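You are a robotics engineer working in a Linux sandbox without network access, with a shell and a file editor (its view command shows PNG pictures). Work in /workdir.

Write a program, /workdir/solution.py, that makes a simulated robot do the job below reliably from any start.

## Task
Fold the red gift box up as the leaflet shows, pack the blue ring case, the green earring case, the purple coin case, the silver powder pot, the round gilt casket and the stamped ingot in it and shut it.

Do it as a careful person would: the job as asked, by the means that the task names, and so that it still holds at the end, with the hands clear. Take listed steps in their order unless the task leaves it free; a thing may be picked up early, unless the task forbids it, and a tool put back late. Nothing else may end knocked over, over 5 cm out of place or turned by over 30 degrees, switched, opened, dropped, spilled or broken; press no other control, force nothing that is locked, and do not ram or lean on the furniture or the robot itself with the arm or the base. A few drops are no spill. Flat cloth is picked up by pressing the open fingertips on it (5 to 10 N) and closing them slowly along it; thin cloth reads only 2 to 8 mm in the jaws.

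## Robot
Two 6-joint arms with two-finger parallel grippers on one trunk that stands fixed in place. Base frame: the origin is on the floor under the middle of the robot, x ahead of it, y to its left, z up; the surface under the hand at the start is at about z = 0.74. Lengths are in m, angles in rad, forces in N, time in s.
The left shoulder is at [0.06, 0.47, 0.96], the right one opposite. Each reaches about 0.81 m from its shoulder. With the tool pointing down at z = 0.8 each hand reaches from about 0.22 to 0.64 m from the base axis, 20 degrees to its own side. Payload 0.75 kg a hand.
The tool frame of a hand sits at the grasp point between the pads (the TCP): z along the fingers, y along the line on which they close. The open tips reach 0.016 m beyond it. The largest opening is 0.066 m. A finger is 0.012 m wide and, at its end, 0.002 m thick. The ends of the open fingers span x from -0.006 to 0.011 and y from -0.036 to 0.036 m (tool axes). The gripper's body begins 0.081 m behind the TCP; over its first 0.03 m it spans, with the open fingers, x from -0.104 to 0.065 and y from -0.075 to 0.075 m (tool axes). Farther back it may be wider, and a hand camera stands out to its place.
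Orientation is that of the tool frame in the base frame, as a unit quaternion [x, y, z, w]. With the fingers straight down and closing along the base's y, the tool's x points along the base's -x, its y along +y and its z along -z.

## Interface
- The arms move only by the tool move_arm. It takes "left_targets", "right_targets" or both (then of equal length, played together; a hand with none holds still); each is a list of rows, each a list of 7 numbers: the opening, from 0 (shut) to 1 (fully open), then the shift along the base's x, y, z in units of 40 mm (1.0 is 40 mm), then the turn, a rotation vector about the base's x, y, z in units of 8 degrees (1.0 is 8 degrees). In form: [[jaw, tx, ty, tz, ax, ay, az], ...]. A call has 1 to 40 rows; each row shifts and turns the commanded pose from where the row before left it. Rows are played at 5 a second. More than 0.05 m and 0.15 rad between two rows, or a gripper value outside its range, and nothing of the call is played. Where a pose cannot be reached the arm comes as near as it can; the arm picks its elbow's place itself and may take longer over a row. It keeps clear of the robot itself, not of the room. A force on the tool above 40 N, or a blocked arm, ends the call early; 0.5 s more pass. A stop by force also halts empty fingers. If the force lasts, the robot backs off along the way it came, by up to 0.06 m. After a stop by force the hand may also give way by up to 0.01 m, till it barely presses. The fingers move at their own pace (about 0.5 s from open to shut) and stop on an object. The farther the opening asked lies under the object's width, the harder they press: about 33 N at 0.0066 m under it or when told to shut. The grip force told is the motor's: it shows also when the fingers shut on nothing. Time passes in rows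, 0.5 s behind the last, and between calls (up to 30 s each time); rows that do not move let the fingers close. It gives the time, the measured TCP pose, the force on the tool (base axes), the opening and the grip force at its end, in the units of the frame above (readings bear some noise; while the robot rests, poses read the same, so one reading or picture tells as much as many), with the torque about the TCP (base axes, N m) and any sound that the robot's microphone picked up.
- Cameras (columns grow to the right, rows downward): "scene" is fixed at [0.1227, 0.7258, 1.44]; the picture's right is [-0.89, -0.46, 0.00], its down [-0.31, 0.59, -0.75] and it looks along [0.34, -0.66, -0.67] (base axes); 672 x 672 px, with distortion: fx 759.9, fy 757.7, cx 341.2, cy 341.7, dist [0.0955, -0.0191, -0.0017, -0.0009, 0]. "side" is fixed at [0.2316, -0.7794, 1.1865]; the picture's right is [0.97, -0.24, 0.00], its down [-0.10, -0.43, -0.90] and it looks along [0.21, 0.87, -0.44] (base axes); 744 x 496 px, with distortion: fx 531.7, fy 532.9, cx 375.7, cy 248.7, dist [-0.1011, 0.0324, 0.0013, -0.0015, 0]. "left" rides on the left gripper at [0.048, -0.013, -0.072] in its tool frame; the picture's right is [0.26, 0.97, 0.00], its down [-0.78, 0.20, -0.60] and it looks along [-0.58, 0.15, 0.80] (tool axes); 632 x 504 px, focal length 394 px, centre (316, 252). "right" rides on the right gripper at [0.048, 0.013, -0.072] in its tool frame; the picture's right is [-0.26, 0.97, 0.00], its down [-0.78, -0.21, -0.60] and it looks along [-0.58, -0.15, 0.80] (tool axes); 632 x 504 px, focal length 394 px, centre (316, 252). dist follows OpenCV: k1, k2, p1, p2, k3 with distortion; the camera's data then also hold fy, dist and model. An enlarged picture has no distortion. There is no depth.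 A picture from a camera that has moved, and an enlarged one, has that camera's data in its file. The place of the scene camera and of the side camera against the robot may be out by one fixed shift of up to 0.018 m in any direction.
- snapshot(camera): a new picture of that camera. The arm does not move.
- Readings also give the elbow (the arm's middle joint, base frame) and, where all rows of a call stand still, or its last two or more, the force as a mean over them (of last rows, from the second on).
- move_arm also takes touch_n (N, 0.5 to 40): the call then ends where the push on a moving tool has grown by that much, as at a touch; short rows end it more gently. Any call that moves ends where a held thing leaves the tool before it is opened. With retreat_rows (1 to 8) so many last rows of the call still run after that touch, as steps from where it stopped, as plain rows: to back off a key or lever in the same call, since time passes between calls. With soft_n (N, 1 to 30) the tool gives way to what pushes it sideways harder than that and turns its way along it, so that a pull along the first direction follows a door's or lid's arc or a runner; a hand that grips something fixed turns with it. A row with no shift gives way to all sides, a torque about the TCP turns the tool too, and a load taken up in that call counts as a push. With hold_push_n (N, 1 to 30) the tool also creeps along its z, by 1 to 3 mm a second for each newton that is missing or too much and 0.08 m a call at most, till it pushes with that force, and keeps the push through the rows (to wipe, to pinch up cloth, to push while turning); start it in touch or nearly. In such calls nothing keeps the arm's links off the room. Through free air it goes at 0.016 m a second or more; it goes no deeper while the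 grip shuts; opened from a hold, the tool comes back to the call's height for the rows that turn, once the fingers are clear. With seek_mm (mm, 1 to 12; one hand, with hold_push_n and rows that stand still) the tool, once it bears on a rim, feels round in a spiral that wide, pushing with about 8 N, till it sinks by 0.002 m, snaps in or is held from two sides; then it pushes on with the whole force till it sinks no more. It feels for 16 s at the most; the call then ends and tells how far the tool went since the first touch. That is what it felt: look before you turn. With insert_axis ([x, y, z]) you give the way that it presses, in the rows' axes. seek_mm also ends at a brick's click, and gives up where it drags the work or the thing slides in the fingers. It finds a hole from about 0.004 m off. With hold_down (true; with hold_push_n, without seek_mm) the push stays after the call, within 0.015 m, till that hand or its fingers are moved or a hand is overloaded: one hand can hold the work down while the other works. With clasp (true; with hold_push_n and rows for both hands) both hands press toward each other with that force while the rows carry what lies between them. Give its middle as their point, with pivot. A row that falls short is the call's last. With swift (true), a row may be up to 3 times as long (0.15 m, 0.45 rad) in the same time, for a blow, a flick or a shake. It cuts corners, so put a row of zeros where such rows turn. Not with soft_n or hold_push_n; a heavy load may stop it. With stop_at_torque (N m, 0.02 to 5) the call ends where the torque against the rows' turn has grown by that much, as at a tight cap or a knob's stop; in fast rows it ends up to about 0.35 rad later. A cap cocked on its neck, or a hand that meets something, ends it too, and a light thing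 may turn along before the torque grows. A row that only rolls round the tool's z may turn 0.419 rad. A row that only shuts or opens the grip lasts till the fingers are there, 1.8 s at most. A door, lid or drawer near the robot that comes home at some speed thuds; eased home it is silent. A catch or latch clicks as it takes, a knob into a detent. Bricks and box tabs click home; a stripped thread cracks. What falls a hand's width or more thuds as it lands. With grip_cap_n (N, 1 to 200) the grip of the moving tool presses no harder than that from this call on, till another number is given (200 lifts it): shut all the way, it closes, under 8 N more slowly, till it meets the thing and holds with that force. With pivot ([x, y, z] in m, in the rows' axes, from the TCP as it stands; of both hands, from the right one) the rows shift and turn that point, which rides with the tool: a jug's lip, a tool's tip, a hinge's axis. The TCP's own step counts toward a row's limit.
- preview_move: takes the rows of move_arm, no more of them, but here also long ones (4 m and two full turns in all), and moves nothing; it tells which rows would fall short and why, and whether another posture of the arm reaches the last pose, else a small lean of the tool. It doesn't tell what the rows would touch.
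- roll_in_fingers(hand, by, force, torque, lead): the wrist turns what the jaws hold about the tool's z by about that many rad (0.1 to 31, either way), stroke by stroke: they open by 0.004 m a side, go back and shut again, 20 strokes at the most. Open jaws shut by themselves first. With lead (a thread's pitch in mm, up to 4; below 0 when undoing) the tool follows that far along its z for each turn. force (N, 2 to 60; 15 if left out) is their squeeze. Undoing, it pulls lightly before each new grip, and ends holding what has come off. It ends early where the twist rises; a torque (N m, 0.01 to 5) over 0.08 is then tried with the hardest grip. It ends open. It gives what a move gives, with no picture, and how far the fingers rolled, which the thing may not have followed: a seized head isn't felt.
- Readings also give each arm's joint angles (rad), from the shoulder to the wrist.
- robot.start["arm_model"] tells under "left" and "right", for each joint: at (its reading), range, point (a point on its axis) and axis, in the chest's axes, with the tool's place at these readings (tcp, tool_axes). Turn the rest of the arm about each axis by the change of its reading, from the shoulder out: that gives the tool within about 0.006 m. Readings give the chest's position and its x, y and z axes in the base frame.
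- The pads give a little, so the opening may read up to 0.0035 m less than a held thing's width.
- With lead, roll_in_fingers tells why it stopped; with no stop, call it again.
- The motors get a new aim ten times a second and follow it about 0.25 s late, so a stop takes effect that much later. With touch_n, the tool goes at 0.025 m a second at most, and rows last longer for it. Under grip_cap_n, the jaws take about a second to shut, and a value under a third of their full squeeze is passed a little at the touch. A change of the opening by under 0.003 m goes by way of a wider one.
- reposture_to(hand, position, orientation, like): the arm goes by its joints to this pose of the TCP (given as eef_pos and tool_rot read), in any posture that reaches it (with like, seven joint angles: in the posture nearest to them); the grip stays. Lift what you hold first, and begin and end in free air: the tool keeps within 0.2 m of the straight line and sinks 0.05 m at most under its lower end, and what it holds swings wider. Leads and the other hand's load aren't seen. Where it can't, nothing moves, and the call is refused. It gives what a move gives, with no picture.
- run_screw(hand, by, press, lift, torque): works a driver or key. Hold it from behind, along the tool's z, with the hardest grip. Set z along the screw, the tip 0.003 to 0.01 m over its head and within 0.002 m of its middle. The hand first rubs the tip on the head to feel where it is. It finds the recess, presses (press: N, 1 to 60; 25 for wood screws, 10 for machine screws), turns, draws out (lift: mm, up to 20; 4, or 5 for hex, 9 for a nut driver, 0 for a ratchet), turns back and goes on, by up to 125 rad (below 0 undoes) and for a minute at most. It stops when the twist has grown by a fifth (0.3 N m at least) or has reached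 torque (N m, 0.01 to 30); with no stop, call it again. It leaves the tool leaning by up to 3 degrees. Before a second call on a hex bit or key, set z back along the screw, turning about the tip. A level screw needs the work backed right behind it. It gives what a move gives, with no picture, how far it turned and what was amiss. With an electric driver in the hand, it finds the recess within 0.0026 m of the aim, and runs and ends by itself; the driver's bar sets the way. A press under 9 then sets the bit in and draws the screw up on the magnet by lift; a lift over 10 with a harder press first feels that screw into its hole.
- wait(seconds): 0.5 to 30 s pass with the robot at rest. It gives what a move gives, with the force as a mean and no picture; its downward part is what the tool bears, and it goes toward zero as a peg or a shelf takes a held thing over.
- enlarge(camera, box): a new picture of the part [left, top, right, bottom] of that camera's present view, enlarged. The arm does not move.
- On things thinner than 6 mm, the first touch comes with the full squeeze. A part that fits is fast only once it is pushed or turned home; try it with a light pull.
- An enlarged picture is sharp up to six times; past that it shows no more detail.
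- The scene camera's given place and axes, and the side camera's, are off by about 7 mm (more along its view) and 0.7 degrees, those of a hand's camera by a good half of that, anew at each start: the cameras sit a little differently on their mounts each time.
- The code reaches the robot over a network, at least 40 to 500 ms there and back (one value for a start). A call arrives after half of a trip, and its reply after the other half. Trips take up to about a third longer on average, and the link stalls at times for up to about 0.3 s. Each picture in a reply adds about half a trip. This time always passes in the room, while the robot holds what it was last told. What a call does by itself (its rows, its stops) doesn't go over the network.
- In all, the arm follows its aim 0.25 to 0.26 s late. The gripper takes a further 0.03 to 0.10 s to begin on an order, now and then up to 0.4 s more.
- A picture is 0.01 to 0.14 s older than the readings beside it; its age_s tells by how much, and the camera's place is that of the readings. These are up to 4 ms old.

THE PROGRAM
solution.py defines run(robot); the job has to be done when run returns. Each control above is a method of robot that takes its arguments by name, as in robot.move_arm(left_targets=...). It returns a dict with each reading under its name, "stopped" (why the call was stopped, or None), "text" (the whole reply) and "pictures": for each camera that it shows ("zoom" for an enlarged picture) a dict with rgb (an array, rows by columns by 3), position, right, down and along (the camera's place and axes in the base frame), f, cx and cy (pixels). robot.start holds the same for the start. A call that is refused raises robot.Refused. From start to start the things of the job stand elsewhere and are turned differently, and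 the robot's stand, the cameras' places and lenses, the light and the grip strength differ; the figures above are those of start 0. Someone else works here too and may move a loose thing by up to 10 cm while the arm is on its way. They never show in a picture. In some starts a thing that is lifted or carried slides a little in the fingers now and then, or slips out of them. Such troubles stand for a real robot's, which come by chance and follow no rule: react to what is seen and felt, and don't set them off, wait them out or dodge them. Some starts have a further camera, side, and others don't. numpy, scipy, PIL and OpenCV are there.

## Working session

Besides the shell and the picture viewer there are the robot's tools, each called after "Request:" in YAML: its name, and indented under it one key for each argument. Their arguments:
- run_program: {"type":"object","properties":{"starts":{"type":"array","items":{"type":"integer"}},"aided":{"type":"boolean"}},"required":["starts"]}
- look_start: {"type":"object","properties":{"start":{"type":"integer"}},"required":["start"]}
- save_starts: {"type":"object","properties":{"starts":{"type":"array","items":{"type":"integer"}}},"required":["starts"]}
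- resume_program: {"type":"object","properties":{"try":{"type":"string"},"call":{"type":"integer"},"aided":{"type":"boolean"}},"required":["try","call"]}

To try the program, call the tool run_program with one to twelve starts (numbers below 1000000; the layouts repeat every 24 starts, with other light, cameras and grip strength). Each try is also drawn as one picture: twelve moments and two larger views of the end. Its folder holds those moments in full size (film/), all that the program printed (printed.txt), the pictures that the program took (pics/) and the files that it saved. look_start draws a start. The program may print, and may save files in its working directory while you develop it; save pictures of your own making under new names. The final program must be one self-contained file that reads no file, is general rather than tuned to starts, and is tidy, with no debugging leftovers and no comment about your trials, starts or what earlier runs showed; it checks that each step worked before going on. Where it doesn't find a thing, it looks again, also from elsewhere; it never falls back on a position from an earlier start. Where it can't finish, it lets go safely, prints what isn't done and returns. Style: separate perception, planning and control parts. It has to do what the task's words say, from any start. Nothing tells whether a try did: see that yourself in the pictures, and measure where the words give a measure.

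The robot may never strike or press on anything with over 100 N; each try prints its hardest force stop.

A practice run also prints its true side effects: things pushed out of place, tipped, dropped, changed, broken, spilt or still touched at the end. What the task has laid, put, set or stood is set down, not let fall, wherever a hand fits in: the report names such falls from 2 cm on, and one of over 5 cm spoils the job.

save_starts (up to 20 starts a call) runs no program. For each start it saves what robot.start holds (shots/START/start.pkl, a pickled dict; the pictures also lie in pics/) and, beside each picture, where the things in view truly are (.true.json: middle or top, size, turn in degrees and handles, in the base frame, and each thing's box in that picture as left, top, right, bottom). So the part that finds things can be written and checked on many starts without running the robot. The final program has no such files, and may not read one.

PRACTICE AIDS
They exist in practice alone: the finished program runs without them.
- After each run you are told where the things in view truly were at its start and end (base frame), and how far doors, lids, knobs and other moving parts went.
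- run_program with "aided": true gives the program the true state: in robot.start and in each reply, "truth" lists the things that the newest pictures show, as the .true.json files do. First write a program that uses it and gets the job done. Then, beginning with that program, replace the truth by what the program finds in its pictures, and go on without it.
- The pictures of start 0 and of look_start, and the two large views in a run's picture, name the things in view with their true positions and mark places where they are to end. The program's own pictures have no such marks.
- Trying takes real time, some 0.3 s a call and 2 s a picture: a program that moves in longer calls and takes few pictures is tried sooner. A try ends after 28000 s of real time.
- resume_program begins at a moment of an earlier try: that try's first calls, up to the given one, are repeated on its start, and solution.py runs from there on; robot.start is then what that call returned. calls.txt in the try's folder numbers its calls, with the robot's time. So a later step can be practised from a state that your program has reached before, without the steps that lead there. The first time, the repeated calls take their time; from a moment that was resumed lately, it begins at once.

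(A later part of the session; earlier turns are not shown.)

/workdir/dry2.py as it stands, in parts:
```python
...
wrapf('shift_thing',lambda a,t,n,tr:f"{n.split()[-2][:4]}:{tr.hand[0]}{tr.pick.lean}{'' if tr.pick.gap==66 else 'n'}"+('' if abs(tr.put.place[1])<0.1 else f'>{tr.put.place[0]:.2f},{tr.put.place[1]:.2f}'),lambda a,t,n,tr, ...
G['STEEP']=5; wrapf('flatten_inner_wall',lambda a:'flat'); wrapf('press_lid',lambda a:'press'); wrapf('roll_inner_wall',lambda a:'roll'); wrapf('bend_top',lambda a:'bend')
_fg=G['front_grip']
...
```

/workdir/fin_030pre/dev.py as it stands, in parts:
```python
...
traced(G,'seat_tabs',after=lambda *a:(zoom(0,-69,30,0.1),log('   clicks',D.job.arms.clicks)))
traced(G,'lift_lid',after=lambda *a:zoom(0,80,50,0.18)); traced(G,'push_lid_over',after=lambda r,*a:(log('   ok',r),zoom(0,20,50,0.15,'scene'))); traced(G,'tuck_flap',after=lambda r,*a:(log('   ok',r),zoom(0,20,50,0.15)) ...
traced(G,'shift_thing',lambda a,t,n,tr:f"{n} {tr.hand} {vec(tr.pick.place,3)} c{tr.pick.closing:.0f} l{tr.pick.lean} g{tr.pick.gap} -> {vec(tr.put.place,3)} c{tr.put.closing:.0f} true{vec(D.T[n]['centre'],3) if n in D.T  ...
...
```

```bash
cd /workdir; cat fin/1_models.py
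```

```text
"""Folds the red gift box, packs the six small things into it and shuts it.

The file has five parts: models (arms, card, things), perception, planning, control and the job.
Base-frame lengths are in metres. Places on the card are in millimetres in the box frame: its origin is under
the middle of the box's floor, X runs along the front wall, away from the robot, and Y runs toward the lid.
Hinge angles and tool tilts are in degrees.
"""
import re
from collections import namedtuple
from contextlib import suppress
from functools import partial
from itertools import product

import cv2
import numpy as np
from scipy.spatial.transform import Rotation

TABLE = 0.74
UP = np.array([0.0, 0.0, 1.0])


class Failed(Exception):
    """A step of the job could not be done."""


# ======================================================================================================================
# Models
# ======================================================================================================================

def unit(v):
    return np.asarray(v, float) / np.linalg.norm(v)


def turn(vector):
    return Rotation.from_rotvec(vector).as_matrix()


def rotvec(matrix):
    return Rotation.from_matrix(matrix).as_rotvec()


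def rot_y(angle):
    c, s = np.cos(angle), np.sin(angle)
    return np.array([[c, 0, s], [0, 1, 0], [-s, 0, c]])


def rot_z(angle):
    c, s = np.cos(angle), np.sin(angle)
    return np.array([[c, -s, 0], [s, c, 0], [0, 0, 1]])


def heading(degrees):
    """The unit vector of the plane at this angle."""
    return np.array([np.cos(np.radians(degrees)), np.sin(np.radians(degrees))])


def frame(z, y):
    """The axes that have this z and, as nearly as can be, this y."""
    z = unit(z)
    y = unit(y - z * np.dot(y, z))
    return np.stack([np.cross(y, z), y, z], 1)


def aim(azimuth, pitch, roll=0):
    """Tool axes that point toward the azimuth, pitched down and rolled."""
    level, (run, drop) = heading(azimuth), heading(pitch)
    return frame([*level * run, -drop], [-level[1], level[0], 0]) @ rot_z(np.radians(roll))


def plane_grid(xs, ys, z):
    x, y = np.meshgrid(xs, ys, indexing='ij')
    return np.stack([x, y, np.full_like(x, z)], -1)


# ---- The arms

SIDE = {'left': 1, 'right': -1}
UPPER_ARM, FOREARM, WRIST_TO_TCP, ELBOW_KINK = 0.3059, 0.3001, 0.1999, 0.1948
JOINT_LOW = np.array([-3.054, -1.815, 0.035, -3.054, -1.832, -3.054])
JOINT_HIGH = np.array([3.054, 1.221, 3.106, 3.054, 2.199, 3.054])
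STIFFNESS = np.array([80.0, 265.0, 290.0, 66.0, 150.0, 14.0])  # N m per rad
DEADBAND = np.array([2.5, 11.7, 8.0, 3.5, 3.5, 3.5]) / 1000  # rad by which friction lets a joint trail
WIDE = 66.0  # the largest opening, mm
TIP = np.array([0.0031, 0.0, 0.016])  # the point between the fingertips, tool frame
FINGER = np.array([[8.07, 1.78, 16], [8.07, 0, 16], [-1.79, 0, 16], [13.32, 13.15, -10], [-10.98, 2.46, -10],
                   [-1.79, 1.78, 16], [24, 35, -60], [24, 0, -60], [-30, 4, -60], [-30, 28, -60]]) / 1000
BODY = np.array([[x, y, z] for x in (-0.104, 0.065) for y in (-0.075, 0.075) for z in (-0.081, -0.111)])


def shoulder(hand):
    return np.array([0.06, 0.47 * SIDE[hand], 0.9598])


def chain(hand, q):
    """The TCP's place and axes, and each joint's place and axis."""
    side, root = SIDE[hand], shoulder(hand)
    waist = rot_z(-side * q[0])
    elbow = root + (waist @ rot_y(q[1] + ELBOW_KINK))[:, 2] * UPPER_ARM
    forearm = waist @ rot_y(q[1] + q[2])
    wrist = elbow + forearm[:, 2] * FOREARM
    rolled = forearm @ rot_z(-side * q[3])
    tool = rolled @ rot_y(q[4]) @ rot_z(-side * q[5])
    places = np.array([root, root, elbow, wrist, wrist, wrist])
    axes = np.array([-side * UP, waist[:, 1], waist[:, 1], -side * forearm[:, 2], rolled[:, 1], -side * tool[:, 2]])
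    return wrist + tool[:, 2] * WRIST_TO_TCP, tool, places, axes


def forward(hand, q):
    return chain(hand, q)[:2]


def inverse(hand, place, axes):
    """The elbow-up joint angles for a pose of the TCP, or None if it is too far."""
    side = SIDE[hand]
    wrist = place - axes[:, 2] * WRIST_TO_TCP - shoulder(hand)
    span = np.linalg.norm(wrist)
    if span > UPPER_ARM + FOREARM - 0.0005:
        return None
    waist = -side * np.arctan2(wrist[1], wrist[0])
    slope = np.arctan2(np.hypot(wrist[0], wrist[1]), wrist[2])
    upper = slope - np.arccos((UPPER_ARM ** 2 + span ** 2 - FOREARM ** 2) / (2 * UPPER_ARM * span)) - ELBOW_KINK
    fore = slope + np.arccos((FOREARM ** 2 + span ** 2 - UPPER_ARM ** 2) / (2 * FOREARM * span))
    rest = (rot_z(-side * waist) @ rot_y(fore)).T @ axes
    return np.array([waist, upper, fore - upper, -side * np.arctan2(rest[1, 2], rest[0, 2]),
                     np.arccos(np.clip(rest[2, 2], -1, 1)), -side * np.arctan2(rest[2, 1], -rest[2, 0])])


def jacobian(hand, q):
    tcp, _, places, axes = chain(hand, q)
    return np.vstack([np.cross(axes, tcp - places).T, axes.T])


def sag(hand, q):
    """How far the arm's own weight turns each joint."""
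    _, tool, places, axes = chain(hand, q)
    links = [((places[1] + places[2]) / 2, 2, 0.8), ((places[2] + places[3]) / 2, 3, 0.75),
             (places[3] + tool[:, 2] * 0.09, 6, 0.75)]
    torque = np.zeros(6)
    for middle, joints, mass in links:
        torque[:joints] -= np.cross(axes, middle - places)[:joints, 2] * 9.81 * mass
    return torque * [0, 0.0027, 0.0026, 0.02, 0.012, 0]


def finger_points(side, opening):
    """The corners of one finger in the tool frame, for an opening in mm."""
    return FINGER * [1, side, 1] + [0, side * opening / 2000, 0]


def arm_balls(hand, q):
    """Balls (middle, radius) that hold the gripper and the forearm."""
    tcp, tool, places, _ = chain(hand, q)
    gripper = [(tcp - tool[:, 2] * back, size) for back, size in ((0, 0.065), (0.05, 0.09), (0.12, 0.15))]
    return gripper + [(place, 0.08) for place in np.linspace(places[3], places[2], 5)]


# ---- The card

THICK = 3.0
Panel = namedtuple('Panel', 'parent hinge axis outlines')


def rectangle(x0, x1, y0, y1):
    return [(x0, y0), (x1, y0), (x1, y1), (x0, y1)]


def make_panels():
    """The blank's panels, each after the one that it hangs on. Names ending in + are far, in - near."""
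    floor = [rectangle(-96.6, 96.6, -61, 69), rectangle(-96.6, 96.6, -69, -65), rectangle(-96.6, -71.5, -65, -61),
             rectangle(-35, 35, -65, -61), rectangle(71.5, 96.6, -65, -61)]
    inner = [[(-91, -169), (91, -169), (93, -123), (-93, -123)], rectangle(37, 70, -172, -169),
             rectangle(-70, -37, -172, -169)]
    panels = {
        'floor': Panel(None, (0, 0), (1, 0), floor),
        'front': Panel('floor', (0, -69), (-1, 0), [rectangle(-98.1, 98.1, -117.5, -69)]),
        'top': Panel('front', (0, -116), (-1, 0), [rectangle(-93, 93, -123, -116)]),
        'inner': Panel('top', (0, -123), (-1, 0), inner),
        'back': Panel('floor', (0, 69), (1, 0), [rectangle(-96.5, 96.5, 69, 117.1)]),
        'lid': Panel('back', (0, 116), (1, 0), [rectangle(-92.8, 92.8, 116, 245)]),
        'flap': Panel('lid', (0, 244), (1, 0), [[(-87, 244), (87, 244), (75, 282.5), (-75, 282.5)]]),
    }
    for sign, end in ((1, '+'), (-1, '-')):
        def mirrored(*outline):
            return [[(sign * x, y) for x, y in outline][::sign]]

        side = 'side' + end
        panels[side] = Panel('floor', (sign * 96.6, 0), (0, -sign), mirrored(*rectangle(96.6, 143, -67.2, 67.2)))
        panels['front ear' + end] = Panel(side, (0, -66), (-1, 0), mirrored(
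            (99.6, -126), (131, -126), (141, -106), (141, -66), (99.6, -66)))
        panels['back ear' + end] = Panel(side, (0, 66), (1, 0), mirrored(
            (99.6, 66), (141, 66), (141, 101), (131, 120), (99.6, 120)))
        panels['wing' + end] = Panel('lid', (sign * 92, 0), (0, -sign), mirrored(
            (92, 122.6), (100, 124), (110, 131.3), (119.6, 144.3), (130.5, 165.3), (130.5, 222.3), (92, 237.6)))
    return panels


PANELS = make_panels()
NAMES = list(PANELS)
HINGES = NAMES[1:]


def panel_poses(angles):
    """Each panel's turn and shift (m) in the box frame."""
    poses = {'floor': (np.eye(3), np.zeros(3))}
    for name in HINGES:
        panel = PANELS[name]
        bend = turn(np.radians(angles.get(name, 0.0)) * np.array([*panel.axis, 0.0]))
        pivot = np.array([*panel.hinge, THICK / 2]) / 1000
        axes, shift = poses[panel.parent]
        poses[name] = (axes @ bend, shift + axes @ (pivot - bend @ pivot))
    return poses


def panel_outlines(angles):
    """The panels' outlines (m) in the box frame."""
    return [np.c_[outline, np.full(len(outline), THICK)] / 1000 @ axes.T + shift
            for name, (axes, shift) in panel_poses(angles).items() for outline in PANELS[name].outlines]


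def carried_by(hinges):
    """The panels that turn with these hinges."""
    names = list(hinges)
    for name in HINGES:
        if PANELS[name].parent in names and name not in names:
            names.append(name)
    return names


def is_fold(name, ends):
    """Whether the edge of a panel between these two ends (mm) is a fold, not a cut."""
    folds = [panel for other, panel in PANELS.items() if panel.parent and name in (other, panel.parent)]
    return any(np.abs((ends - panel.hinge) @ panel.axis[::-1]).max() < 2 for panel in folds)


def make_solids():
    """The panels as convex slabs, and marks along their edges (panel, place, tangent)."""
    slabs, marks = [], []
    for index, name in enumerate(NAMES):
        for outline in PANELS[name].outlines:
            starts = np.array(outline, float)
            ends = np.roll(starts, -1, 0)
            tangents = (ends - starts) / np.linalg.norm(ends - starts, axis=1)[:, None]
            normals = np.c_[tangents[:, 1], -tangents[:, 0], np.zeros(len(starts))]
            offsets = np.r_[THICK, 0, np.sum(normals[:, :2] * starts, 1)] / 1000
            red = np.array([True, True] + [is_fold(name, np.array(edge)) for edge in zip(starts, ends)])
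            slabs.append((index, np.vstack([UP, -UP, normals]), offsets, red))
            for start, end, tangent in zip(starts, ends, tangents):
                count = max(1, int(np.linalg.norm(end - start) / 4))
                marks += [[index, *(start + (end - start) * (k + 0.5) / count) / 1000, z / 1000, *tangent, 0]
                          for k in range(count) for z in (0, THICK)]
    return slabs, np.array(marks)


SLABS, MARKS = make_solids()


def place_marks(poses, chosen):
    """The places and tangents of the chosen marks in the box frame."""
    panel = MARKS[chosen, 0].astype(int)
    axes = np.array([poses[name][0] for name in NAMES])[panel]
    shifts = np.array([poses[name][1] for name in NAMES])[panel]
    return np.einsum('nij,nj->ni', axes, MARKS[chosen, 1:4]) + shifts, np.einsum('nij,nj->ni', axes, MARKS[chosen, 4:])


def cast(poses, eye, rays):
    """For rays in the box frame: the range, the panel that is hit (-1 for none) and whether it is red there."""
    nearest, panel, red = np.full(len(rays), np.inf), np.full(len(rays), -1), np.zeros(len(rays), bool)
    for index, normals, offsets, printed in SLABS:
        axes, shift = poses[NAMES[index]]
        normals = normals @ axes.T
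        slopes = rays @ normals.T
        slopes[np.abs(slopes) < 1e-12] = 1e-12
        ranges = (offsets + normals @ (shift - eye)) / slopes
        entries = np.where(slopes < 0, ranges, -np.inf)
        entry, leave = entries.max(1), np.where(slopes > 0, ranges, np.inf).min(1)
        hit = (entry < leave) & (entry > 0) & (entry < nearest)
        nearest[hit], panel[hit], red[hit] = entry[hit], index, printed[entries[hit].argmax(1)]
    return nearest, panel, red


def rest_after(bend):
    """The angle to which a crease springs back after it was bent this far."""
    return 0.6 * max(0.0, bend - 13)


# ---- The things to pack. A tint is (log red/green, log blue/green), less that of the table's wood.

RIM = 0.0148  # the height of the rim of their tops
Kind = namedtuple('Kind', 'length width height round tint rim', defaults=[RIM])
ITEMS = {
    'blue ring case': Kind(38, 38, 20, False, (-0.33, 0.85)),
    'green earring case': Kind(46, 32, 18, False, (-0.80, -0.10)),
    'purple coin case': Kind(40, 40, 16, False, (0.40, 1.00)),
    'silver powder pot': Kind(40, 40, 20, True, (-0.08, 0.15)),
    'round gilt casket': Kind(37, 37, 20, True, (0.11, -0.69)),
    'stamped ingot': Kind(50, 24, 16, False, (-0.08, 0.15)),
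}
TIPPED = {'stamped ingot': Kind(50, 15, 24, False, (-0.08, 0.15), 0.022)}  # how a narrow thing may lie after a fall


def footprint(kind, yaw, margin=0.0):
    """The corners (m) of a thing's outline about its middle, grown by a margin in mm."""
    if kind.round:
        return heading(np.arange(0, 360, 15)).T * (kind.length / 2 + margin) / 1000
    half = np.array([kind.length, kind.width]) / 2 + margin
    return np.array([[1, 1], [-1, 1], [-1, -1], [1, -1]]) * half / 1000 @ rot_z(yaw)[:2, :2].T


def radius(kind):
    return np.linalg.norm(footprint(kind, 0)[0])
```

```bash
cd /workdir; sed -n 1,330p fin/2_perception.py
```

```text
# ======================================================================================================================
# Perception
# ======================================================================================================================

def grown(mask, size):
    return cv2.dilate(mask.astype(np.uint8), np.ones((size, size), np.uint8)) > 0


def filled(shape, outlines):
    """A mask of the convex hulls of these outlines, given as (column, row)."""
    mask = np.zeros(shape, np.float32)
    for points in outlines:
        cv2.fillConvexPoly(mask, cv2.convexHull(np.round(np.clip(points, -4000, 4000) * 16).astype(np.int32)), 1, shift=4)
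    return mask


class View:
    """One picture and its lens. A camera pose is (axes, place); the axes' columns are right, down and along."""

    def __init__(self, picture):
        self.rgb = np.asarray(picture['rgb'])
        self.focal = np.array([picture['f'], picture.get('fy') or picture['f']], float)
        self.centre = np.array([picture['cx'], picture['cy']]) - 0.5
        axes = np.stack([picture['right'], picture['down'], picture['along']], 1)
        self.camera = Rotation.from_matrix(axes).as_matrix(), np.array(picture['position'], float)
        if picture.get('dist') is not None:
            self.rgb = cv2.undistort(self.rgb, self.lens(), np.asarray(picture['dist'], float))
        smooth = cv2.GaussianBlur(self.rgb.astype(np.float32), (0, 0), 0.6)
        r, g, b = np.moveaxis(smooth, 2, 0)
        self.redness = r - 1.25 * np.maximum(g, b)
        self.red = (self.redness > 0.14 * r) & (r > 35) & (g < 1.45 * b + 12)
        self.dark = (smooth.max(2) < 105) & (r < 1.35 * g + 4)
        self.blind = grown(~grown(~self.dark, 9), 17)

    def lens(self, step=1):
        (fx, fy), (cx, cy) = self.focal / step, self.centre / step
        return np.array([[fx, 0, cx], [0, fy, cy], [0, 0, 1]])

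    def pixels(self, points, camera):
        local = (np.asarray(points) - camera[1]) @ camera[0]
        return local[..., :2] / np.maximum(local[..., 2:], 1e-3) * self.focal + self.centre

    def rays(self, pixels, camera):
        rays = np.insert((pixels - self.centre) / self.focal, 2, 1, axis=-1) @ camera[0].T
        return rays / np.linalg.norm(rays, axis=-1, keepdims=True)

    def grid(self, step, border=0):
        rows, columns = self.red[::step, ::step].shape
        return np.dstack(np.meshgrid(np.arange(-border, columns + border), np.arange(-border, rows + border))) * step

    def inside(self, pixels):
        return np.all((pixels > 3) & (pixels < np.array(self.red.shape[::-1]) - 4), axis=-1)

    @staticmethod
    def sample(image, pixels):
        pixels = pixels.astype(np.float32)
        return cv2.remap(image.astype(np.float32), pixels[..., 0], pixels[..., 1], cv2.INTER_LINEAR,
                         borderMode=cv2.BORDER_REPLICATE)

    def flat(self, image, points, camera):
        """The image's values at a grid of points, and which of those are in view."""
        pixels = self.pixels(points, camera)
        return self.sample(image, pixels), self.inside(pixels) & ((points - camera[1]) @ camera[0][:, 2] > 0.02)

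    def evidence(self):
        """1 where the picture is red, -1 where it is not, 0 where the robot hides the scene."""
        return np.where(self.blind, 0, np.where(self.red, 1, -1)).astype(np.float32)

    def mask_robot(self, mount, opening, camera, balls):
        """Narrows the blind part down to this hand's fingers and the dark pixels in the other arm's direction."""
        rays, other = self.rays(self.grid(1), camera), np.zeros(self.red.shape, bool)
        for middle, size in balls:
            offset = middle - camera[1]
            other |= rays @ offset > np.sqrt(max(0, offset @ offset - size ** 2))
        fingers = filled(self.red.shape, [self.pixels(finger_points(side, opening), mount) for side in (1, -1)])
        self.blind = self.blind & (other | grown(fingers, 25)) | grown(fingers, 9)


# ---- Finding the card

def find_box(shots, angles, near, reach, yaws):
    """The pose (x, y, yaw) at which the box's silhouette best covers the red in these (view, camera) pairs."""
    step, half = 0.004, 100
    count = int(reach / step)
    offsets = np.arange(-count - half, count + half + 1) * step
    ground = plane_grid(near[0] + offsets, near[1] + offsets, TABLE + THICK / 1000)
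    maps = [np.prod(view.flat(view.evidence(), ground, camera), axis=0).astype(np.float32) for view, camera in shots]
    outlines, best = panel_outlines(angles), (-np.inf, None)
    for yaw in yaws:
        score = 0
        for seen, (_, (_, place)) in zip(maps, shots):
            eye = place - [near[0], near[1], TABLE]
            rays = [outline @ rot_z(yaw).T - eye for outline in outlines]
            shadows = [eye + r * (eye[2] - THICK / 1000) / np.maximum(-r[:, 2:], 0.01) for r in rays]
            shape = filled((2 * half + 1,) * 2, [shadow[:, 1::-1] / step + half for shadow in shadows])
            score = score + cv2.matchTemplate(seen, shape, cv2.TM_CCORR)
        if score.max() > best[0]:
            cell = np.array(np.unravel_index(score.argmax(), score.shape))
            best = score.max(), np.r_[near[:2] + (cell - count) * step, yaw]
    return best[1]


def edge_normals(view, camera, places, tangents):
    """The pixels of points on edges, the edges' normals there, and the pixels that a metre of edge takes up."""
    pixels = view.pixels(places, camera)
    along = (view.pixels(places + 1e-4 * tangents, camera) - pixels) * 1e4
    scale = np.linalg.norm(along, axis=1)
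    return pixels, along[:, ::-1] * [1, -1] / (scale[:, None] + 1e-9), scale


def outline(view, camera, poses, panels=NAMES):
    """The marks that should show as a border of red, with their pixels and outward normals. Box frame."""
    marks = np.flatnonzero(np.isin(MARKS[:, 0], [NAMES.index(name) for name in panels]))
    places, tangents = place_marks(poses, marks)
    pixels, normals, scale = edge_normals(view, camera, places, tangents)
    slot = (MARKS[marks, 0] == 0) & (MARKS[marks, 2] < 0) & (np.abs(MARKS[marks, 1]) < 0.09)
    spaced = marks // 2 * 0.618 % 1 < scale / 1500
    keep = view.inside(pixels) & ((places - camera[1]) @ camera[0][:, 2] > 0.02) & spaced & ~slot
    marks, places, pixels, normals = marks[keep], places[keep], pixels[keep], normals[keep]
    probes = pixels + np.array([-1.7, -0.4, 0.4, 1.7])[:, None, None] * normals
    ranges, hit, red = (v.reshape(4, -1) for v in cast(poses, camera[1], view.rays(probes.reshape(-1, 2), camera)))
    beyond = ranges[1:3] - np.linalg.norm(places - camera[1], axis=1)
    visible = np.any((hit[1:3] == MARKS[marks, 0]) & (np.abs(beyond) < 0.003), 0) & np.all(beyond > -0.012, 0)
    sense = np.array([1, 1, -1, -1]) @ red / 2
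    keep = visible & (np.abs(sense) == 1)
    return marks[keep], pixels[keep], (normals * sense[:, None])[keep]


def find_edges(view, pixels, normals, reach, blind):
    """The offset along each normal to the nearest strong fall of redness, and whether there is one."""
    steps = np.arange(-reach - 2, reach + 2.01, 0.5)
    lines = pixels[:, None] + steps[None, :, None] * normals[:, None]
    redness = view.sample(view.redness, lines)
    fall, offsets, middles = redness[:, :-4] - redness[:, 4:], steps[2:-2], lines[:, 2:-2]
    peak = (view.sample(view.red, lines)[:, :-4] > 0.5) & view.inside(middles) & (view.sample(blind, middles) == 0)
    peak &= (fall >= np.roll(fall, 1, 1)) & (fall > np.roll(fall, -1, 1)) & (fall > 0.4 * np.maximum(redness[:, :-4], 25))
    peak[:, [0, -1]] = False
    nearest = np.where(peak, np.abs(offsets), np.inf).argmin(1).clip(1, len(offsets) - 2)
    before, at, after = (fall[np.arange(len(pixels)), nearest + k] for k in (-1, 0, 1))
    return offsets[nearest] + np.clip((before - after) / np.minimum(before - 2 * at + after, -1e-6), -1, 1) / 4, peak.any(1)


def support(view, camera, angles, panels=NAMES):
    """How many marks of these panels lie on an edge in the picture, and how many should."""
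    poses = panel_poses(angles)
    marks, pixels, normals = outline(view, camera, poses, panels)
    if len(marks) == 0:
        return 0, 0
    offsets, found = find_edges(view, pixels, normals, 4, view.blind)
    slack = np.maximum(1.3, 0.0006 * view.focal[0] / np.linalg.norm(place_marks(poses, marks)[0] - camera[1], axis=1))
    return np.sum(found & (np.abs(offsets) < slack)), np.sum(found | (view.sample(view.blind, pixels[None])[0] == 0))


def mismatch(view, camera, angles):
    """The shares of the box's red that the picture lacks and that it has to spare, of the box's area in view."""
    pixels, seen = view.grid(8), view.evidence()[::8, ::8]
    _, hit, red = (v.reshape(seen.shape) for v in cast(panel_poses(angles), camera[1], view.rays(pixels, camera).reshape(-1, 3)))
    area = max(1, np.sum((hit >= 0) & (seen != 0)))
    return np.sum(red & (seen < 0)) / area, np.sum((hit < 0) & grown(hit >= 0, 11) & (seen > 0)) / area


def match_card(view, camera, angles, reach):
    """Pairs the card's outline with edges in the picture. Gives the misfit as a function of camera and angles."""
    marks, pixels, normals = outline(view, camera, panel_poses(angles))
    if len(marks):
        offsets, found = find_edges(view, pixels, normals, reach, view.blind)
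        marks, pixels, normals = marks[found], (pixels + offsets[:, None] * normals)[found], normals[found]
    return lambda eye, folds: np.sum((view.pixels(place_marks(panel_poses(folds), marks)[0], eye) - pixels) * normals, 1)


def coarse_turn(view, camera, angles):
    """The small turn of the camera that lays the model's red best over the picture's."""
    step, border = 4, 24
    seen, pixels = view.evidence()[::step, ::step], view.grid(step, border)
    red = cast(panel_poses(angles), camera[1], view.rays(pixels, camera).reshape(-1, 3))[2]
    model = cv2.GaussianBlur(red.reshape(pixels.shape[:2]).astype(np.float32), (0, 0), 1)
    lens = view.lens(step)
    wider = lens + [[0, 0, border], [0, 0, border], [0, 0, 0]]

    def score(degrees):
        warp = wider @ turn(np.radians(degrees)) @ np.linalg.inv(lens)
        turned = cv2.warpPerspective(model, warp, seen.shape[::-1], flags=cv2.INTER_LINEAR | cv2.WARP_INVERSE_MAP)
        return np.sum(seen * turned) - 0.3 * degrees @ degrees

    best = np.zeros(3)
    for stride in np.repeat([3.5, 1.75, 0.9, 0.45], 2):
        best = max((best + stride * (np.array(way) - 1) for way in np.ndindex(3, 3, 3)), key=score)
    return np.radians(best)


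def search_card(view, camera, angles, options, shift, yaw):
    """The likeliest few (camera, angles) among shifts and turns of the box and the options for its hinges."""
    axes, eye = camera
    step = max(0.003, shift / 6)
    blur = step * view.focal[0] * max(0.3, -axes[2, 2]) / max(eye[2], 0.1) / 2
    seen = np.pad(cv2.GaussianBlur(view.evidence(), (0, 0), blur)[1:-1, 1:-1], 1)
    known = ~grown(np.pad(view.blind[1:-1, 1:-1], 1, constant_values=True), 7)
    middle = (eye - axes[:, 2] * eye[2] / min(axes[2, 2], -0.3)) * [1, 1, 0]
    shifts = np.arange(-shift, shift + 1e-6, step)
    moves = np.stack(np.meshgrid(shifts, shifts, np.linspace(-yaw, yaw, 7)), -1).reshape(-1, 3)
    turns = Rotation.from_rotvec(moves * UP).as_matrix()
    all_axes, eyes = turns @ axes, turns @ (eye - middle) + middle + moves * [1, 1, 0]

    def score(folds, panels):
        poses = panel_poses(folds)
        marks, _, normals = (v[::2] for v in outline(view, camera, poses, panels))
        if len(marks) == 0:
            return np.zeros(len(moves))
        pixels = view.pixels(place_marks(poses, marks)[0], (all_axes, eyes[:, None]))
        contrast = view.sample(seen, pixels - 1.2 * blur * normals) - view.sample(seen, pixels + 1.2 * blur * normals)
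        return np.sum(view.sample(known, pixels) * (contrast / 2 - 0.2), 1)

    moving = carried_by(options[0])
    fixed = score(angles, set(NAMES) - set(moving)) - 2 * np.sum((moves / [shift, shift, yaw]) ** 2, 1)
    totals = [fixed + score({**angles, **option}, moving) for option in options]
    chosen = []
    for k in sorted(range(len(options)), key=lambda k: -totals[k].max()):
        if len(chosen) < 3 and all(any(abs(a - options[other][h]) > 10 for h, a in options[k].items()) for other in chosen):
            chosen.append(k)
    return [((all_axes[totals[k].argmax()], eyes[totals[k].argmax()]), {**angles, **options[k]}) for k in chosen]


# ---- Finding the fingers

def finger_outline(view, mount, opening):
    """Points on the fingers' edges (tool frame), with their pixels and inward normals."""
    places, tangents, middles = [], [], []
    for side in (-1, 1):
        corners = finger_points(side, opening)
        for start, end in corners[[[0, 3], [1, 2], [2, 4]]]:
            places += list(start + (end - start) * np.linspace(0.12, 0.88, 10)[:, None])
            tangents += [unit(end - start)] * 10
            middles += [[0.003, side * (opening / 2000 + 0.002), 0.004]] * 10
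    places = np.array(places)
    pixels, normals, _ = edge_normals(view, mount, places, np.array(tangents))
    return places, pixels, normals * np.sign(np.sum((view.pixels(middles, mount) - pixels) * normals, 1))[:, None]


def match_fingers(view, mount, opening, reach):
    """Pairs the fingers' edges with edges against red. Gives the misfit as a function of the camera's mount."""
    places, pixels, normals = finger_outline(view, mount, opening)
    offsets, found = find_edges(view, pixels, normals, reach, np.zeros_like(view.blind))
    pixels = pixels + offsets[:, None] * normals
    found &= view.sample(view.blind, (pixels + 7 * normals)[None])[0] > 0
    return lambda other: np.sum((view.pixels(places[found], other) - pixels[found]) * normals[found], 1)


def finger_shift(view, mount, opening):
    """The shift of the camera that best lays the fingers on the dark parts of the picture."""
    places, _, normals = finger_outline(view, mount, opening)
    dark = cv2.GaussianBlur(view.dark.astype(np.float32), (0, 0), 3)
    steps = np.arange(-0.012, 0.0121, 0.0015)
    shifts = np.stack(np.meshgrid(steps, steps, steps[::2]), -1).reshape(-1, 3) @ mount[0].T
    pixels = view.pixels(places - shifts[:, None], mount)
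    return shifts[np.sum(view.sample(dark, pixels + 4 * normals) - view.sample(dark, pixels - 4 * normals), 1).argmax()]


# ---- The filter

def robust_fit(match, mean, spread, start, reaches):
    """Fits values with a normal prior to picture edges, pairing anew within each reach. Gives mean and covariance."""
    root = np.linalg.cholesky(spread)
    white = np.linalg.solve(root, start - mean)
    for reach in reaches:
        values = mean + root @ white
        misfit = match(values, reach)
        errors = misfit(values)
        slopes = np.stack([(misfit(values + column * 1e-3) - errors) * 1e3 for column in root.T], 1)
        change = np.zeros(len(mean))
        for _ in range(6):
            left = errors + slopes @ change
            weights = 0.25 / (1 + (left / (0.3 * reach)) ** 2) ** 2
            curvature = slopes.T @ (slopes * weights[:, None]) + np.eye(len(mean))
            change = change - np.linalg.solve(curvature, slopes.T @ (weights * left) + change + white)
        white = white + change
    return mean + root @ white, root @ np.linalg.inv(curvature) @ root.T


class Estimate:
    """A Kalman filter over both arms' calibration, the box's pose and its hinge angles.

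    An arm's calibration is six joint offsets, its camera's turn and shift, and a shift of the whole arm.
    """
    ARM = {'left': slice(0, 15), 'right': slice(15, 30)}
    BOX, FOLDS = slice(30, 33), slice(33, None)

    def __init__(self):
        arm = [0.015, 0.01, 0.01, 0.05, 0.03, 0.04] + [0.008] * 3 + [0.004] * 6
        self.x = np.zeros(33 + len(HINGES))
        self.cov = np.diag(np.r_[arm, arm, 0.015, 0.015, 0.05, [0.05] * len(HINGES)] ** 2)
        self.posture = {}
        self.fingers_seen = set()
        self.box_seen = dict.fromkeys(SIDE, 0)
        self.doubt = np.zeros(2)

    @property
    def box(self):
        return self.x[self.BOX].copy()

    @property
    def angles(self):
        return dict(zip(HINGES, self.x[self.FOLDS]))

    def at(self, x, y, z=0.0):
        """A place of the box frame (mm) in the base frame."""
        return np.r_[self.box[:2], TABLE] + self.way(x, y, z) / 1000

    def way(self, x, y, z=0.0):
        """A direction of the box frame in the base frame."""
        return rot_z(self.box[2]) @ [x, y, z]

    def tool(self, hand, q, x=None):
        arm = (self.x if x is None else x)[self.ARM[hand]]
        place, axes = forward(hand, q + arm[:6])
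        return place + arm[12:], axes

    def tips(self, hand, q):
        place, axes = self.tool(hand, q)
        return place + axes @ TIP, axes

    def joints(self, hand, tips, axes):
        """The joint readings at which the fingertips have this pose, or None if they cannot have it."""
        arm = self.x[self.ARM[hand]]
        q = inverse(hand, tips - axes @ TIP - arm[12:], axes)
        return None if q is None or np.any((q - arm[:6] < JOINT_LOW) | (q - arm[:6] > JOINT_HIGH)) else q - arm[:6]

    def mount(self, hand, x=None):
        """The hand camera's pose in the tool frame."""
```

```bash
cd /workdir; sed -n 330,600p fin/2_perception.py
```

```text
        """The hand camera's pose in the tool frame."""
        arm, side = (self.x if x is None else x)[self.ARM[hand]], SIDE[hand]
        axes = frame([-0.5766, 0.1527 * side, 0.8026], np.array([-0.7758, 0.2056 * side, -0.5965]))
        return axes @ turn(arm[6:9]), np.array([0.048, -0.013 * side, -0.072]) + arm[9:12]

    def camera(self, hand, q, x=None):
        (place, axes), (mount_axes, mount_place) = self.tool(hand, q, x), self.mount(hand, x)
        return axes @ mount_axes, place + axes @ mount_place

    def expect(self, hinge, angle, spread):
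        """Forgets what was known of a hinge and takes this guess."""
        k = 33 + HINGES.index(hinge)
        self.x[k], self.cov[k, :], self.cov[:, k] = angle, 0, 0
        self.cov[k, k] = spread ** 2

    def disturb(self, shift, yaw, to=None):
        """Allows for the box having moved by about so much, from where it was or from a new guess."""
        if to is not None:
            self.x[self.BOX] = to
        self.cov[self.FOLDS, self.FOLDS] += np.diag(np.where(np.abs(self.x[self.FOLDS]) > 3, 0.5, 0.15) * yaw) ** 2
        self.cov[self.BOX, self.BOX] += np.diag([shift, shift, np.radians(yaw)]) ** 2
        self.doubt = np.hypot(self.doubt, [shift, np.radians(yaw)])

    def _predict(self, measure, noise, x):
        values = measure(x)
        slopes = np.stack([(measure(x + step) - values) * 1e6 for step in np.eye(len(x)) * 1e-6], 1)
        return values, slopes, slopes @ self.cov @ slopes.T + np.diag(noise) ** 2

    def _correct(self, measure, noise, prior, posterior):
        """Takes in what a fit has learnt about the measured values: the step from its prior to its posterior."""
        gained = np.linalg.inv(posterior[1]) - np.linalg.inv(prior[1])
        pull, x = np.linalg.solve(posterior[1], posterior[0] - prior[0]), self.x
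        for _ in range(3):
            values, slopes, spread = self._predict(measure, noise, x)
            gain = self.cov @ slopes.T @ np.linalg.inv(spread)
            narrowed = np.linalg.inv(gained + np.linalg.inv(spread))
            x = self.x + gain @ narrowed @ (pull - gained @ (values + slopes @ (self.x - x) - prior[0]))
        cov = self.cov - gain @ (spread - narrowed) @ gain.T
        self.x, self.cov = x, (cov + cov.T) / 2

    def see_fingers(self, hand, view, opening):
        """Corrects the camera's mount by where the fingers show in its picture."""
        axes, place = self.mount(hand)
        noise = [0.001] * 3 + [0.0002] * 3

        def measure(x):
            other_axes, other_place = self.mount(hand, x)
            return np.r_[rotvec(axes.T @ other_axes), other_place]

        def match(values, reach):
            misfit = match_fingers(view, (axes @ turn(values[:3]), values[3:]), opening, reach)
            return lambda v: misfit((axes @ turn(v[:3]), v[3:]))

        mean, _, spread = self._predict(measure, noise, self.x)
        if hand in self.fingers_seen:
            fit = robust_fit(match, mean, spread, mean, (6, 3, 2))
        else:
            start = mean + np.r_[0, 0, 0, finger_shift(view, (axes, place), opening)]
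            fit = robust_fit(match, mean, spread, start, (9, 6, 4, 3, 2))
        if np.sum(np.abs(match(fit[0], 2)(fit[0])) < 1.2) >= 30:
            self._correct(measure, noise, (mean, spread), fit)
            self.fingers_seen.add(hand)

    def relative(self, hand, q, x):
        """The hand camera's pose in the box frame."""
        (axes, place), (box_x, box_y, yaw) = self.camera(hand, q, x), x[self.BOX]
        return rot_z(-yaw) @ axes, rot_z(-yaw) @ (place - [box_x, box_y, TABLE])

    def see_box(self, hand, q, view, options=None):
        """Corrects the estimate by a picture of the box and tells whether the picture bears it out.

        Options are guesses at the angles of the hinges that have just been worked, to choose among.
        """
        play = np.arange(self.ARM[hand].stop - 3, self.ARM[hand].stop)
        self.cov[play, play] += min(1.0, np.linalg.norm(q - self.posture.get(hand, q))) * 0.0007 ** 2
        self.posture[hand] = q
        camera = self.relative(hand, q, self.x)
        noise = [0.003] * 3 + [0.0006] * 3 + [0.03] * len(HINGES)

        def joined(other, angles):
            return np.r_[rotvec(camera[0].T @ other[0]), other[1], [angles[name] for name in HINGES]]

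        def split(values):
            return (camera[0] @ turn(values[:3]), values[3:6]), dict(zip(HINGES, values[6:]))

        def measure(x):
            return joined(self.relative(hand, q, x), dict(zip(HINGES, x[self.FOLDS])))

        def match(values, reach):
            misfit = match_card(view, *split(values), reach)
            return lambda v: misfit(*split(v))

        mean, _, spread = self._predict(measure, noise, self.x)
        starts = [(mean, (14, 9, 6, 4, 3, 2))]
        if self.box_seen[hand] < 3:
            turned = camera[0] @ turn(coarse_turn(view, camera, self.angles)), camera[1]
            starts.append((joined(turned, self.angles), (24, 16, 12, 9, 6, 4, 3, 2)))
        elif options or self.doubt[0] > 0.002:
            found = search_card(view, camera, self.angles, options or [{}], *np.maximum([0.006, 0.03], 3 * self.doubt))
            starts = [(joined(*guess), (10, 6, 3, 2)) for guess in found]
        fits = [robust_fit(match, mean, spread, start, reaches) for start, reaches in starts]
        fit = max(fits, key=lambda f: np.dot(support(view, *split(f[0])), [1, -0.5]))
        if not borne_out(view, *split(fit[0]), carried_by(options[0]) if options else None):
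            return False
        self._correct(measure, noise, (mean, spread), fit)
        self.doubt = np.zeros(2)
        self.box_seen[hand] += 1
        return True


def borne_out(view, camera, angles, watched):
    """Whether the picture shows the box so, and the watched panels in particular."""
    hits, sought = support(view, camera, angles)
    lacking, spare = mismatch(view, camera, angles)
    if hits < max(20, 0.55 * sought + 6) or lacking > 0.3 or spare > 0.14:
        return False
    hits, sought = support(view, camera, angles, watched or NAMES)
    return hits >= max(8, 0.55 * sought)


# ---- The table and the things on it

Sighting = namedtuple('Sighting', 'name at yaw quality')


class TableView:
    """A picture's colours as tints against the wood of the table."""

    def __init__(self, view, camera):
        self.view, self.camera = view, camera
        logs = np.log(cv2.GaussianBlur(view.rgb.astype(np.float32), (0, 0), 0.8) + 4)
        colour = np.dstack([logs[..., 0] - logs[..., 1], logs[..., 2] - logs[..., 1], logs[..., 1]])
        self.glare = view.rgb[..., 0] >= 253
        woody = (np.abs(colour[..., 0] - 0.12) < 0.15) & (np.abs(colour[..., 1] + 0.33) < 0.2) & ~view.blind & ~self.glare
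        ground = plane_grid(np.arange(0.3, 0.75, 0.004), np.arange(-0.5, 0.55, 0.004), TABLE)
        samples, seen = view.flat(np.dstack([colour, woody]), ground, camera)
        samples = samples[seen & (samples[..., 3] > 0.99)]
        colour = colour - (np.median(samples[:, :3], 0) if len(samples) > 50 else [0.12, -0.28, 5.15])
        self.tint, self.shade = colour[..., :2], colour[..., 2]
        self.wood = (np.linalg.norm(self.tint, axis=-1) < 0.085) & (self.shade > -0.6) | self.glare & (self.tint[..., 0] < 0.2)

    def likeness(self, kind):
        """For each pixel: 1 where it has the thing's colour, -1 where it has not, 0 where that cannot be told."""
        size = np.linalg.norm(kind.tint)
        along = self.tint @ kind.tint / size
        fits = np.abs(self.tint @ [-kind.tint[1], kind.tint[0]]) / size < 0.06 + 0.4 * along
        pale = size < 0.3
        if pale:
            fits &= (self.shade > -0.6) & (along < 0.5) & ~self.view.blind
        like = np.where(fits, np.clip(4 * along / size - 2, -1, 1), -1)
        hidden = self.view.blind & (like < 0) & (self.shade < -0.8)
        like = np.where(hidden | self.glare & pale, 0, like)
        blobs = cv2.findContours((like > 0).astype(np.uint8), cv2.RETR_EXTERNAL, cv2.CHAIN_APPROX_SIMPLE)[0]
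        solid = [blob[:, 0] for blob in blobs if cv2.contourArea(blob) > 100 + 0.55 * cv2.contourArea(cv2.convexHull(blob))]
        highlight = (filled(like.shape, solid) > 0) & (self.glare if pale else self.shade > -0.25)
        return np.where(highlight, 1, like).astype(np.float32)

    def fit(self, name, kind, like, near, floor):
        """The best place of a thing within 2 cm of near, on a millimetre grid. Its top must show its colour; its sides may."""
        reach, half = 20, 48
        steps = np.arange(-reach - half, reach + half + 1) / 1000
        middle = np.r_[near, floor + kind.rim]
        ground = self.wood | self.view.red | (np.linalg.norm(self.tint, axis=-1) < 0.15) & (like < 0) & (self.shade > -0.9)
        layers, seen = self.view.flat(np.dstack([like, ground]), plane_grid(near[0] + steps, near[1] + steps, middle[2]), self.camera)
        evidence, ground = layers[..., 0] * seen, layers[..., 1] * seen
        eye, fits = self.camera[1] - middle, []
        for yaw in np.radians([0] if kind.round else np.arange(0, 90 if kind.length == kind.width else 180, 3)):
            lid = footprint(kind, yaw, -1.0)
            foot = eye[:2] + (lid - eye[:2]) * eye[2] / (eye[2] + 0.9 * kind.rim)
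            top, whole = (filled((2 * half + 1,) * 2, [corners[:, ::-1] * 1000 + half]) for corners in (lid, np.vstack([lid, foot])))
            scores = cv2.matchTemplate(evidence, top, cv2.TM_CCORR) + cv2.matchTemplate(evidence.clip(0), whole - top, cv2.TM_CCORR)
            scores = cv2.GaussianBlur(scores, (0, 0), 0.8)
            fits.append((scores.max(), np.unravel_index(scores.argmax(), scores.shape), yaw, top, whole))
        _, (i, j), yaw, top, whole = max(fits, key=lambda f: f[0])
        evidence, ground = (layer[i:i + 2 * half + 1, j:j + 2 * half + 1] for layer in (evidence, ground))
        rim = cv2.dilate(whole, cv2.getStructuringElement(cv2.MORPH_ELLIPSE, (17, 17))) > whole
        quality = (np.sum(evidence * top) - evidence[rim].clip(0).sum()) / top.sum() - max(0, 0.6 - ground[rim].mean())
        return Sighting(name, near + (np.array([i, j]) - reach) / 1000, yaw, quality)

    def find(self, name, near=(0.545, 0.04), reach=(0.255, 0.62), floor=TABLE, least=0.7, fallen=False):
        """The likeliest sighting of a thing within reach of near, or None."""
        kind = ITEMS[name]
        like = self.likeness(kind)
        xs, ys = (np.arange(middle - span, middle + span, 0.003) for middle, span in zip(near, reach))
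        grid = plane_grid(xs, ys, floor + RIM)
        evidence = np.prod(self.view.flat(np.clip(like, 0, 1), grid, self.camera), axis=0).astype(np.float32)
        blobs = cv2.GaussianBlur(evidence, (0, 0), 3.5) - cv2.GaussianBlur(evidence, (0, 0), 11)
        steep = np.linalg.norm(grid[..., :2] - self.camera[1][:2], axis=-1) < 1.6 * (self.camera[1][2] - TABLE)
        peaks = np.argwhere((blobs == cv2.dilate(blobs, np.ones((13, 13)))) & (blobs > 0.25) & steep)
        shapes = [(other, shape) for other, shape in ITEMS.items() if shape.tint == kind.tint]
        if fallen and name in TIPPED:
            shapes.append((name, TIPPED[name]))
        found = [max((self.fit(*shape, like, grid[i, j, :2], floor) for shape in shapes), key=lambda s: s.quality)
                 for i, j in sorted(peaks, key=lambda peak: -blobs[tuple(peak)])[:4]]
        return max((s for s in found if s.name == name and s.quality > least), key=lambda s: s.quality, default=None)

    def cover(self, name, at, floor):
        """The share of a thing's place that shows something other than red card."""
        kind = ITEMS[name]
        offsets = np.linspace(-1, 1, 9) * kind.width / 3000
        grid = plane_grid(at[0] + offsets, at[1] + offsets, floor + kind.height / 1000)
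        values, seen = self.view.flat(self.view.evidence(), grid, self.camera)
        return np.sum(seen & (values < 0)) / max(1, np.sum(seen & (values != 0)))

    def step_up(self, ground):
        """For a grid on the table's plane: how much it looks like an edge with wood beyond it, in +x."""
        colour, seen = self.view.flat(np.dstack([self.view.rgb, self.view.red]), ground, self.camera)
        logs, seen = np.log(colour[..., :3] + 8), seen & (colour[..., 3] < 0.1)
        near, far = logs[:-6], logs[6:]
        wood = (far[..., 0] - far[..., 2] > 0.12) & (far[..., 1] > np.log(75))
        return np.pad(np.clip((far - near) @ [2, 0.5, -1.5], 0, 0.6) * wood * seen[:-6] * seen[6:], ((3, 3), (0, 0)))


class Table:
    """What is known of the table: its near edge, where it is bare, and where the things to pack lie."""
    CELL = 0.005
    GRID = plane_grid(np.arange(0.2, 0.85, CELL), np.arange(-0.6, 0.65, CELL), TABLE)

    def __init__(self):
        self.items, self.fallen = {}, set()
        self.votes = np.zeros(self.GRID.shape[:2])
        self.strip = plane_grid(np.arange(0.235, 0.385, 0.001), np.arange(-0.46, 0.46, 0.004), TABLE)
        self.steps = np.zeros(len(self.strip))

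    @property
    def edge(self):
        return self.strip[np.convolve(self.steps, np.ones(5), 'same').argmax(), 0, 0]

    def take(self, sight, names):
        """Takes in a picture, looking for these things."""
        self.steps += sight.step_up(self.strip).sum(1)
        wood = np.where(sight.view.blind | sight.glare, 0, np.where(sight.wood, 1, -0.5))
        self.votes += np.prod(sight.view.flat(wood, self.GRID, sight.camera), axis=0)
        for name in names:
            found = sight.find(name, fallen=name in self.fallen)
            if found is None:
                continue
            rivals = [s for s in self.items.values() if s.name == name or np.linalg.norm(s.at - found.at) < 0.025]
            if all(found.quality > s.quality for s in rivals):
                self.items = {s.name: s for s in self.items.values() if all(s is not rival for rival in rivals)}
                self.items[name] = found

    def cells(self, points):
        """The grid's (row, column) under these points."""
        cells = np.round((points[:, :2] - self.GRID[0, 0, :2]) / self.CELL).astype(int)
        return tuple(np.clip(cells, 0, np.array(self.votes.shape) - 1).T)

    def room(self):
        """For each cell of the grid: how far the bare wood reaches round it."""
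        bare = cv2.medianBlur((self.votes > 0).astype(np.uint8), 5) & (self.GRID[..., 0] > self.edge)
        return cv2.distanceTransform(bare, cv2.DIST_L2, 5) * self.CELL

    def clutter(self):
        """The cells at the back of the table where something wide stands, which may be tall."""
        return grown(~grown(self.room() > 0, 13), 15) & (self.GRID[..., 0] > 0.6)
```

```bash
cd /workdir; export OMP_NUM_THREADS=1 OPENBLAS_NUM_THREADS=1; awk 'length>130{print FILENAME":"FNR": "$0}' fin/[1-5]_*.py; sed -i "s/G\['STEEP'\]=5; wrapf('flatten_inner_wall',lambda a:'flat'); //" dry2.py; sed -i "s/; traced(G,'flatten_inner_wall')//" fin/dev.py; python3 -m pyflakes --version; ./b.sh; python3 dry2.py 0 20
```

```text
fin/2_perception.py:493:         layers, seen = self.view.flat(np.dstack([like, ground]), plane_grid(near[0] + steps, near[1] + steps, middle[2]), self.camera)
fin/2_perception.py:499:             top, whole = (filled((2 * half + 1,) * 2, [corners[:, ::-1] * 1000 + half]) for corners in (lid, np.vstack([lid, foot])))
fin/2_perception.py:500:             scores = cv2.matchTemplate(evidence, top, cv2.TM_CCORR) + cv2.matchTemplate(evidence.clip(0), whole - top, cv2.TM_CCORR)
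fin/4_control.py:162:             reply = self.read(self.robot.move_arm(**{f'{hand.name}_targets': own[:count] for hand, own in rows.items()}, **options))
fin/4_control.py:307:     arms.go({hand: hand.travel(*box_view(est, hand.name, est.at(*spot), *BOX_VIEWS[0]), gap=WIDE) for hand, spot in spots.items()})
fin/4_control.py:537:     for hinge, angle, spread in (('front', 5, 15), ('top', 55, 25) if clamped else ('top', 4, 3), ('inner', 17, 12 if clamped else 25)):
fin/4_control.py:673:             and arms.move({right: right.line(*grip.key(*HANDOVER[1]), gap=64) + sweep(right, grip, HANDOVER[1:3], 10)}, learn=True)
fin/4_control.py:787:             arms.move({hand: hand.line(carried(est, hand.aimed()[0]), push=NO_PUSH) + hand.glide(*over(pick), partial(carried, est))})
fin/5_job.py:36:             arms.go({hand: hand.glide(*box_view(est, hand.name, est.at(*point), *place), gap=WIDE) for hand, point in points.items()})
2357 solution.py
0 t1409 n565 p93 j41 38s powd:l0>0.48,0.42 gilt:r0>0.42,-0.34 stam:r0>0.53,-0.32 slide pl4 pl4 pl4 w4 w4 pl10 pl10 pl10 pl10 w10 w10 carry pr4 bend g0 roll g0 carry pl4 pl4 pl4 w4 carry pl4 pl4 pl4 w4 pl4 pl4 pl4 w4 ring:l-8 earr:l0 coin:r-8 powd:l0 gilt:r0 stam:r0 g0 g0 press The box is folded, packed and shut.
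20 t1426 n582 p93 j42 20s ring:l12>0.58,0.38 earr:l0>0.48,0.41 slide pl16 pl16 pl16 w16 w16 carry pl12 pl12 pl12 w12 w12 carry pr4 bend g0 roll g0 carry pl4 pl4 pl4 w4 carry pl4 pl4 pl4 w4 pl4 pl4 pl4 w4 ring:l-8 earr:l0 coin:r-8 powd:l0 gilt:r-12 stam:r0 g0 g0 press The box is folded, packed and shut.
python3.13: No module named pyflakes
```

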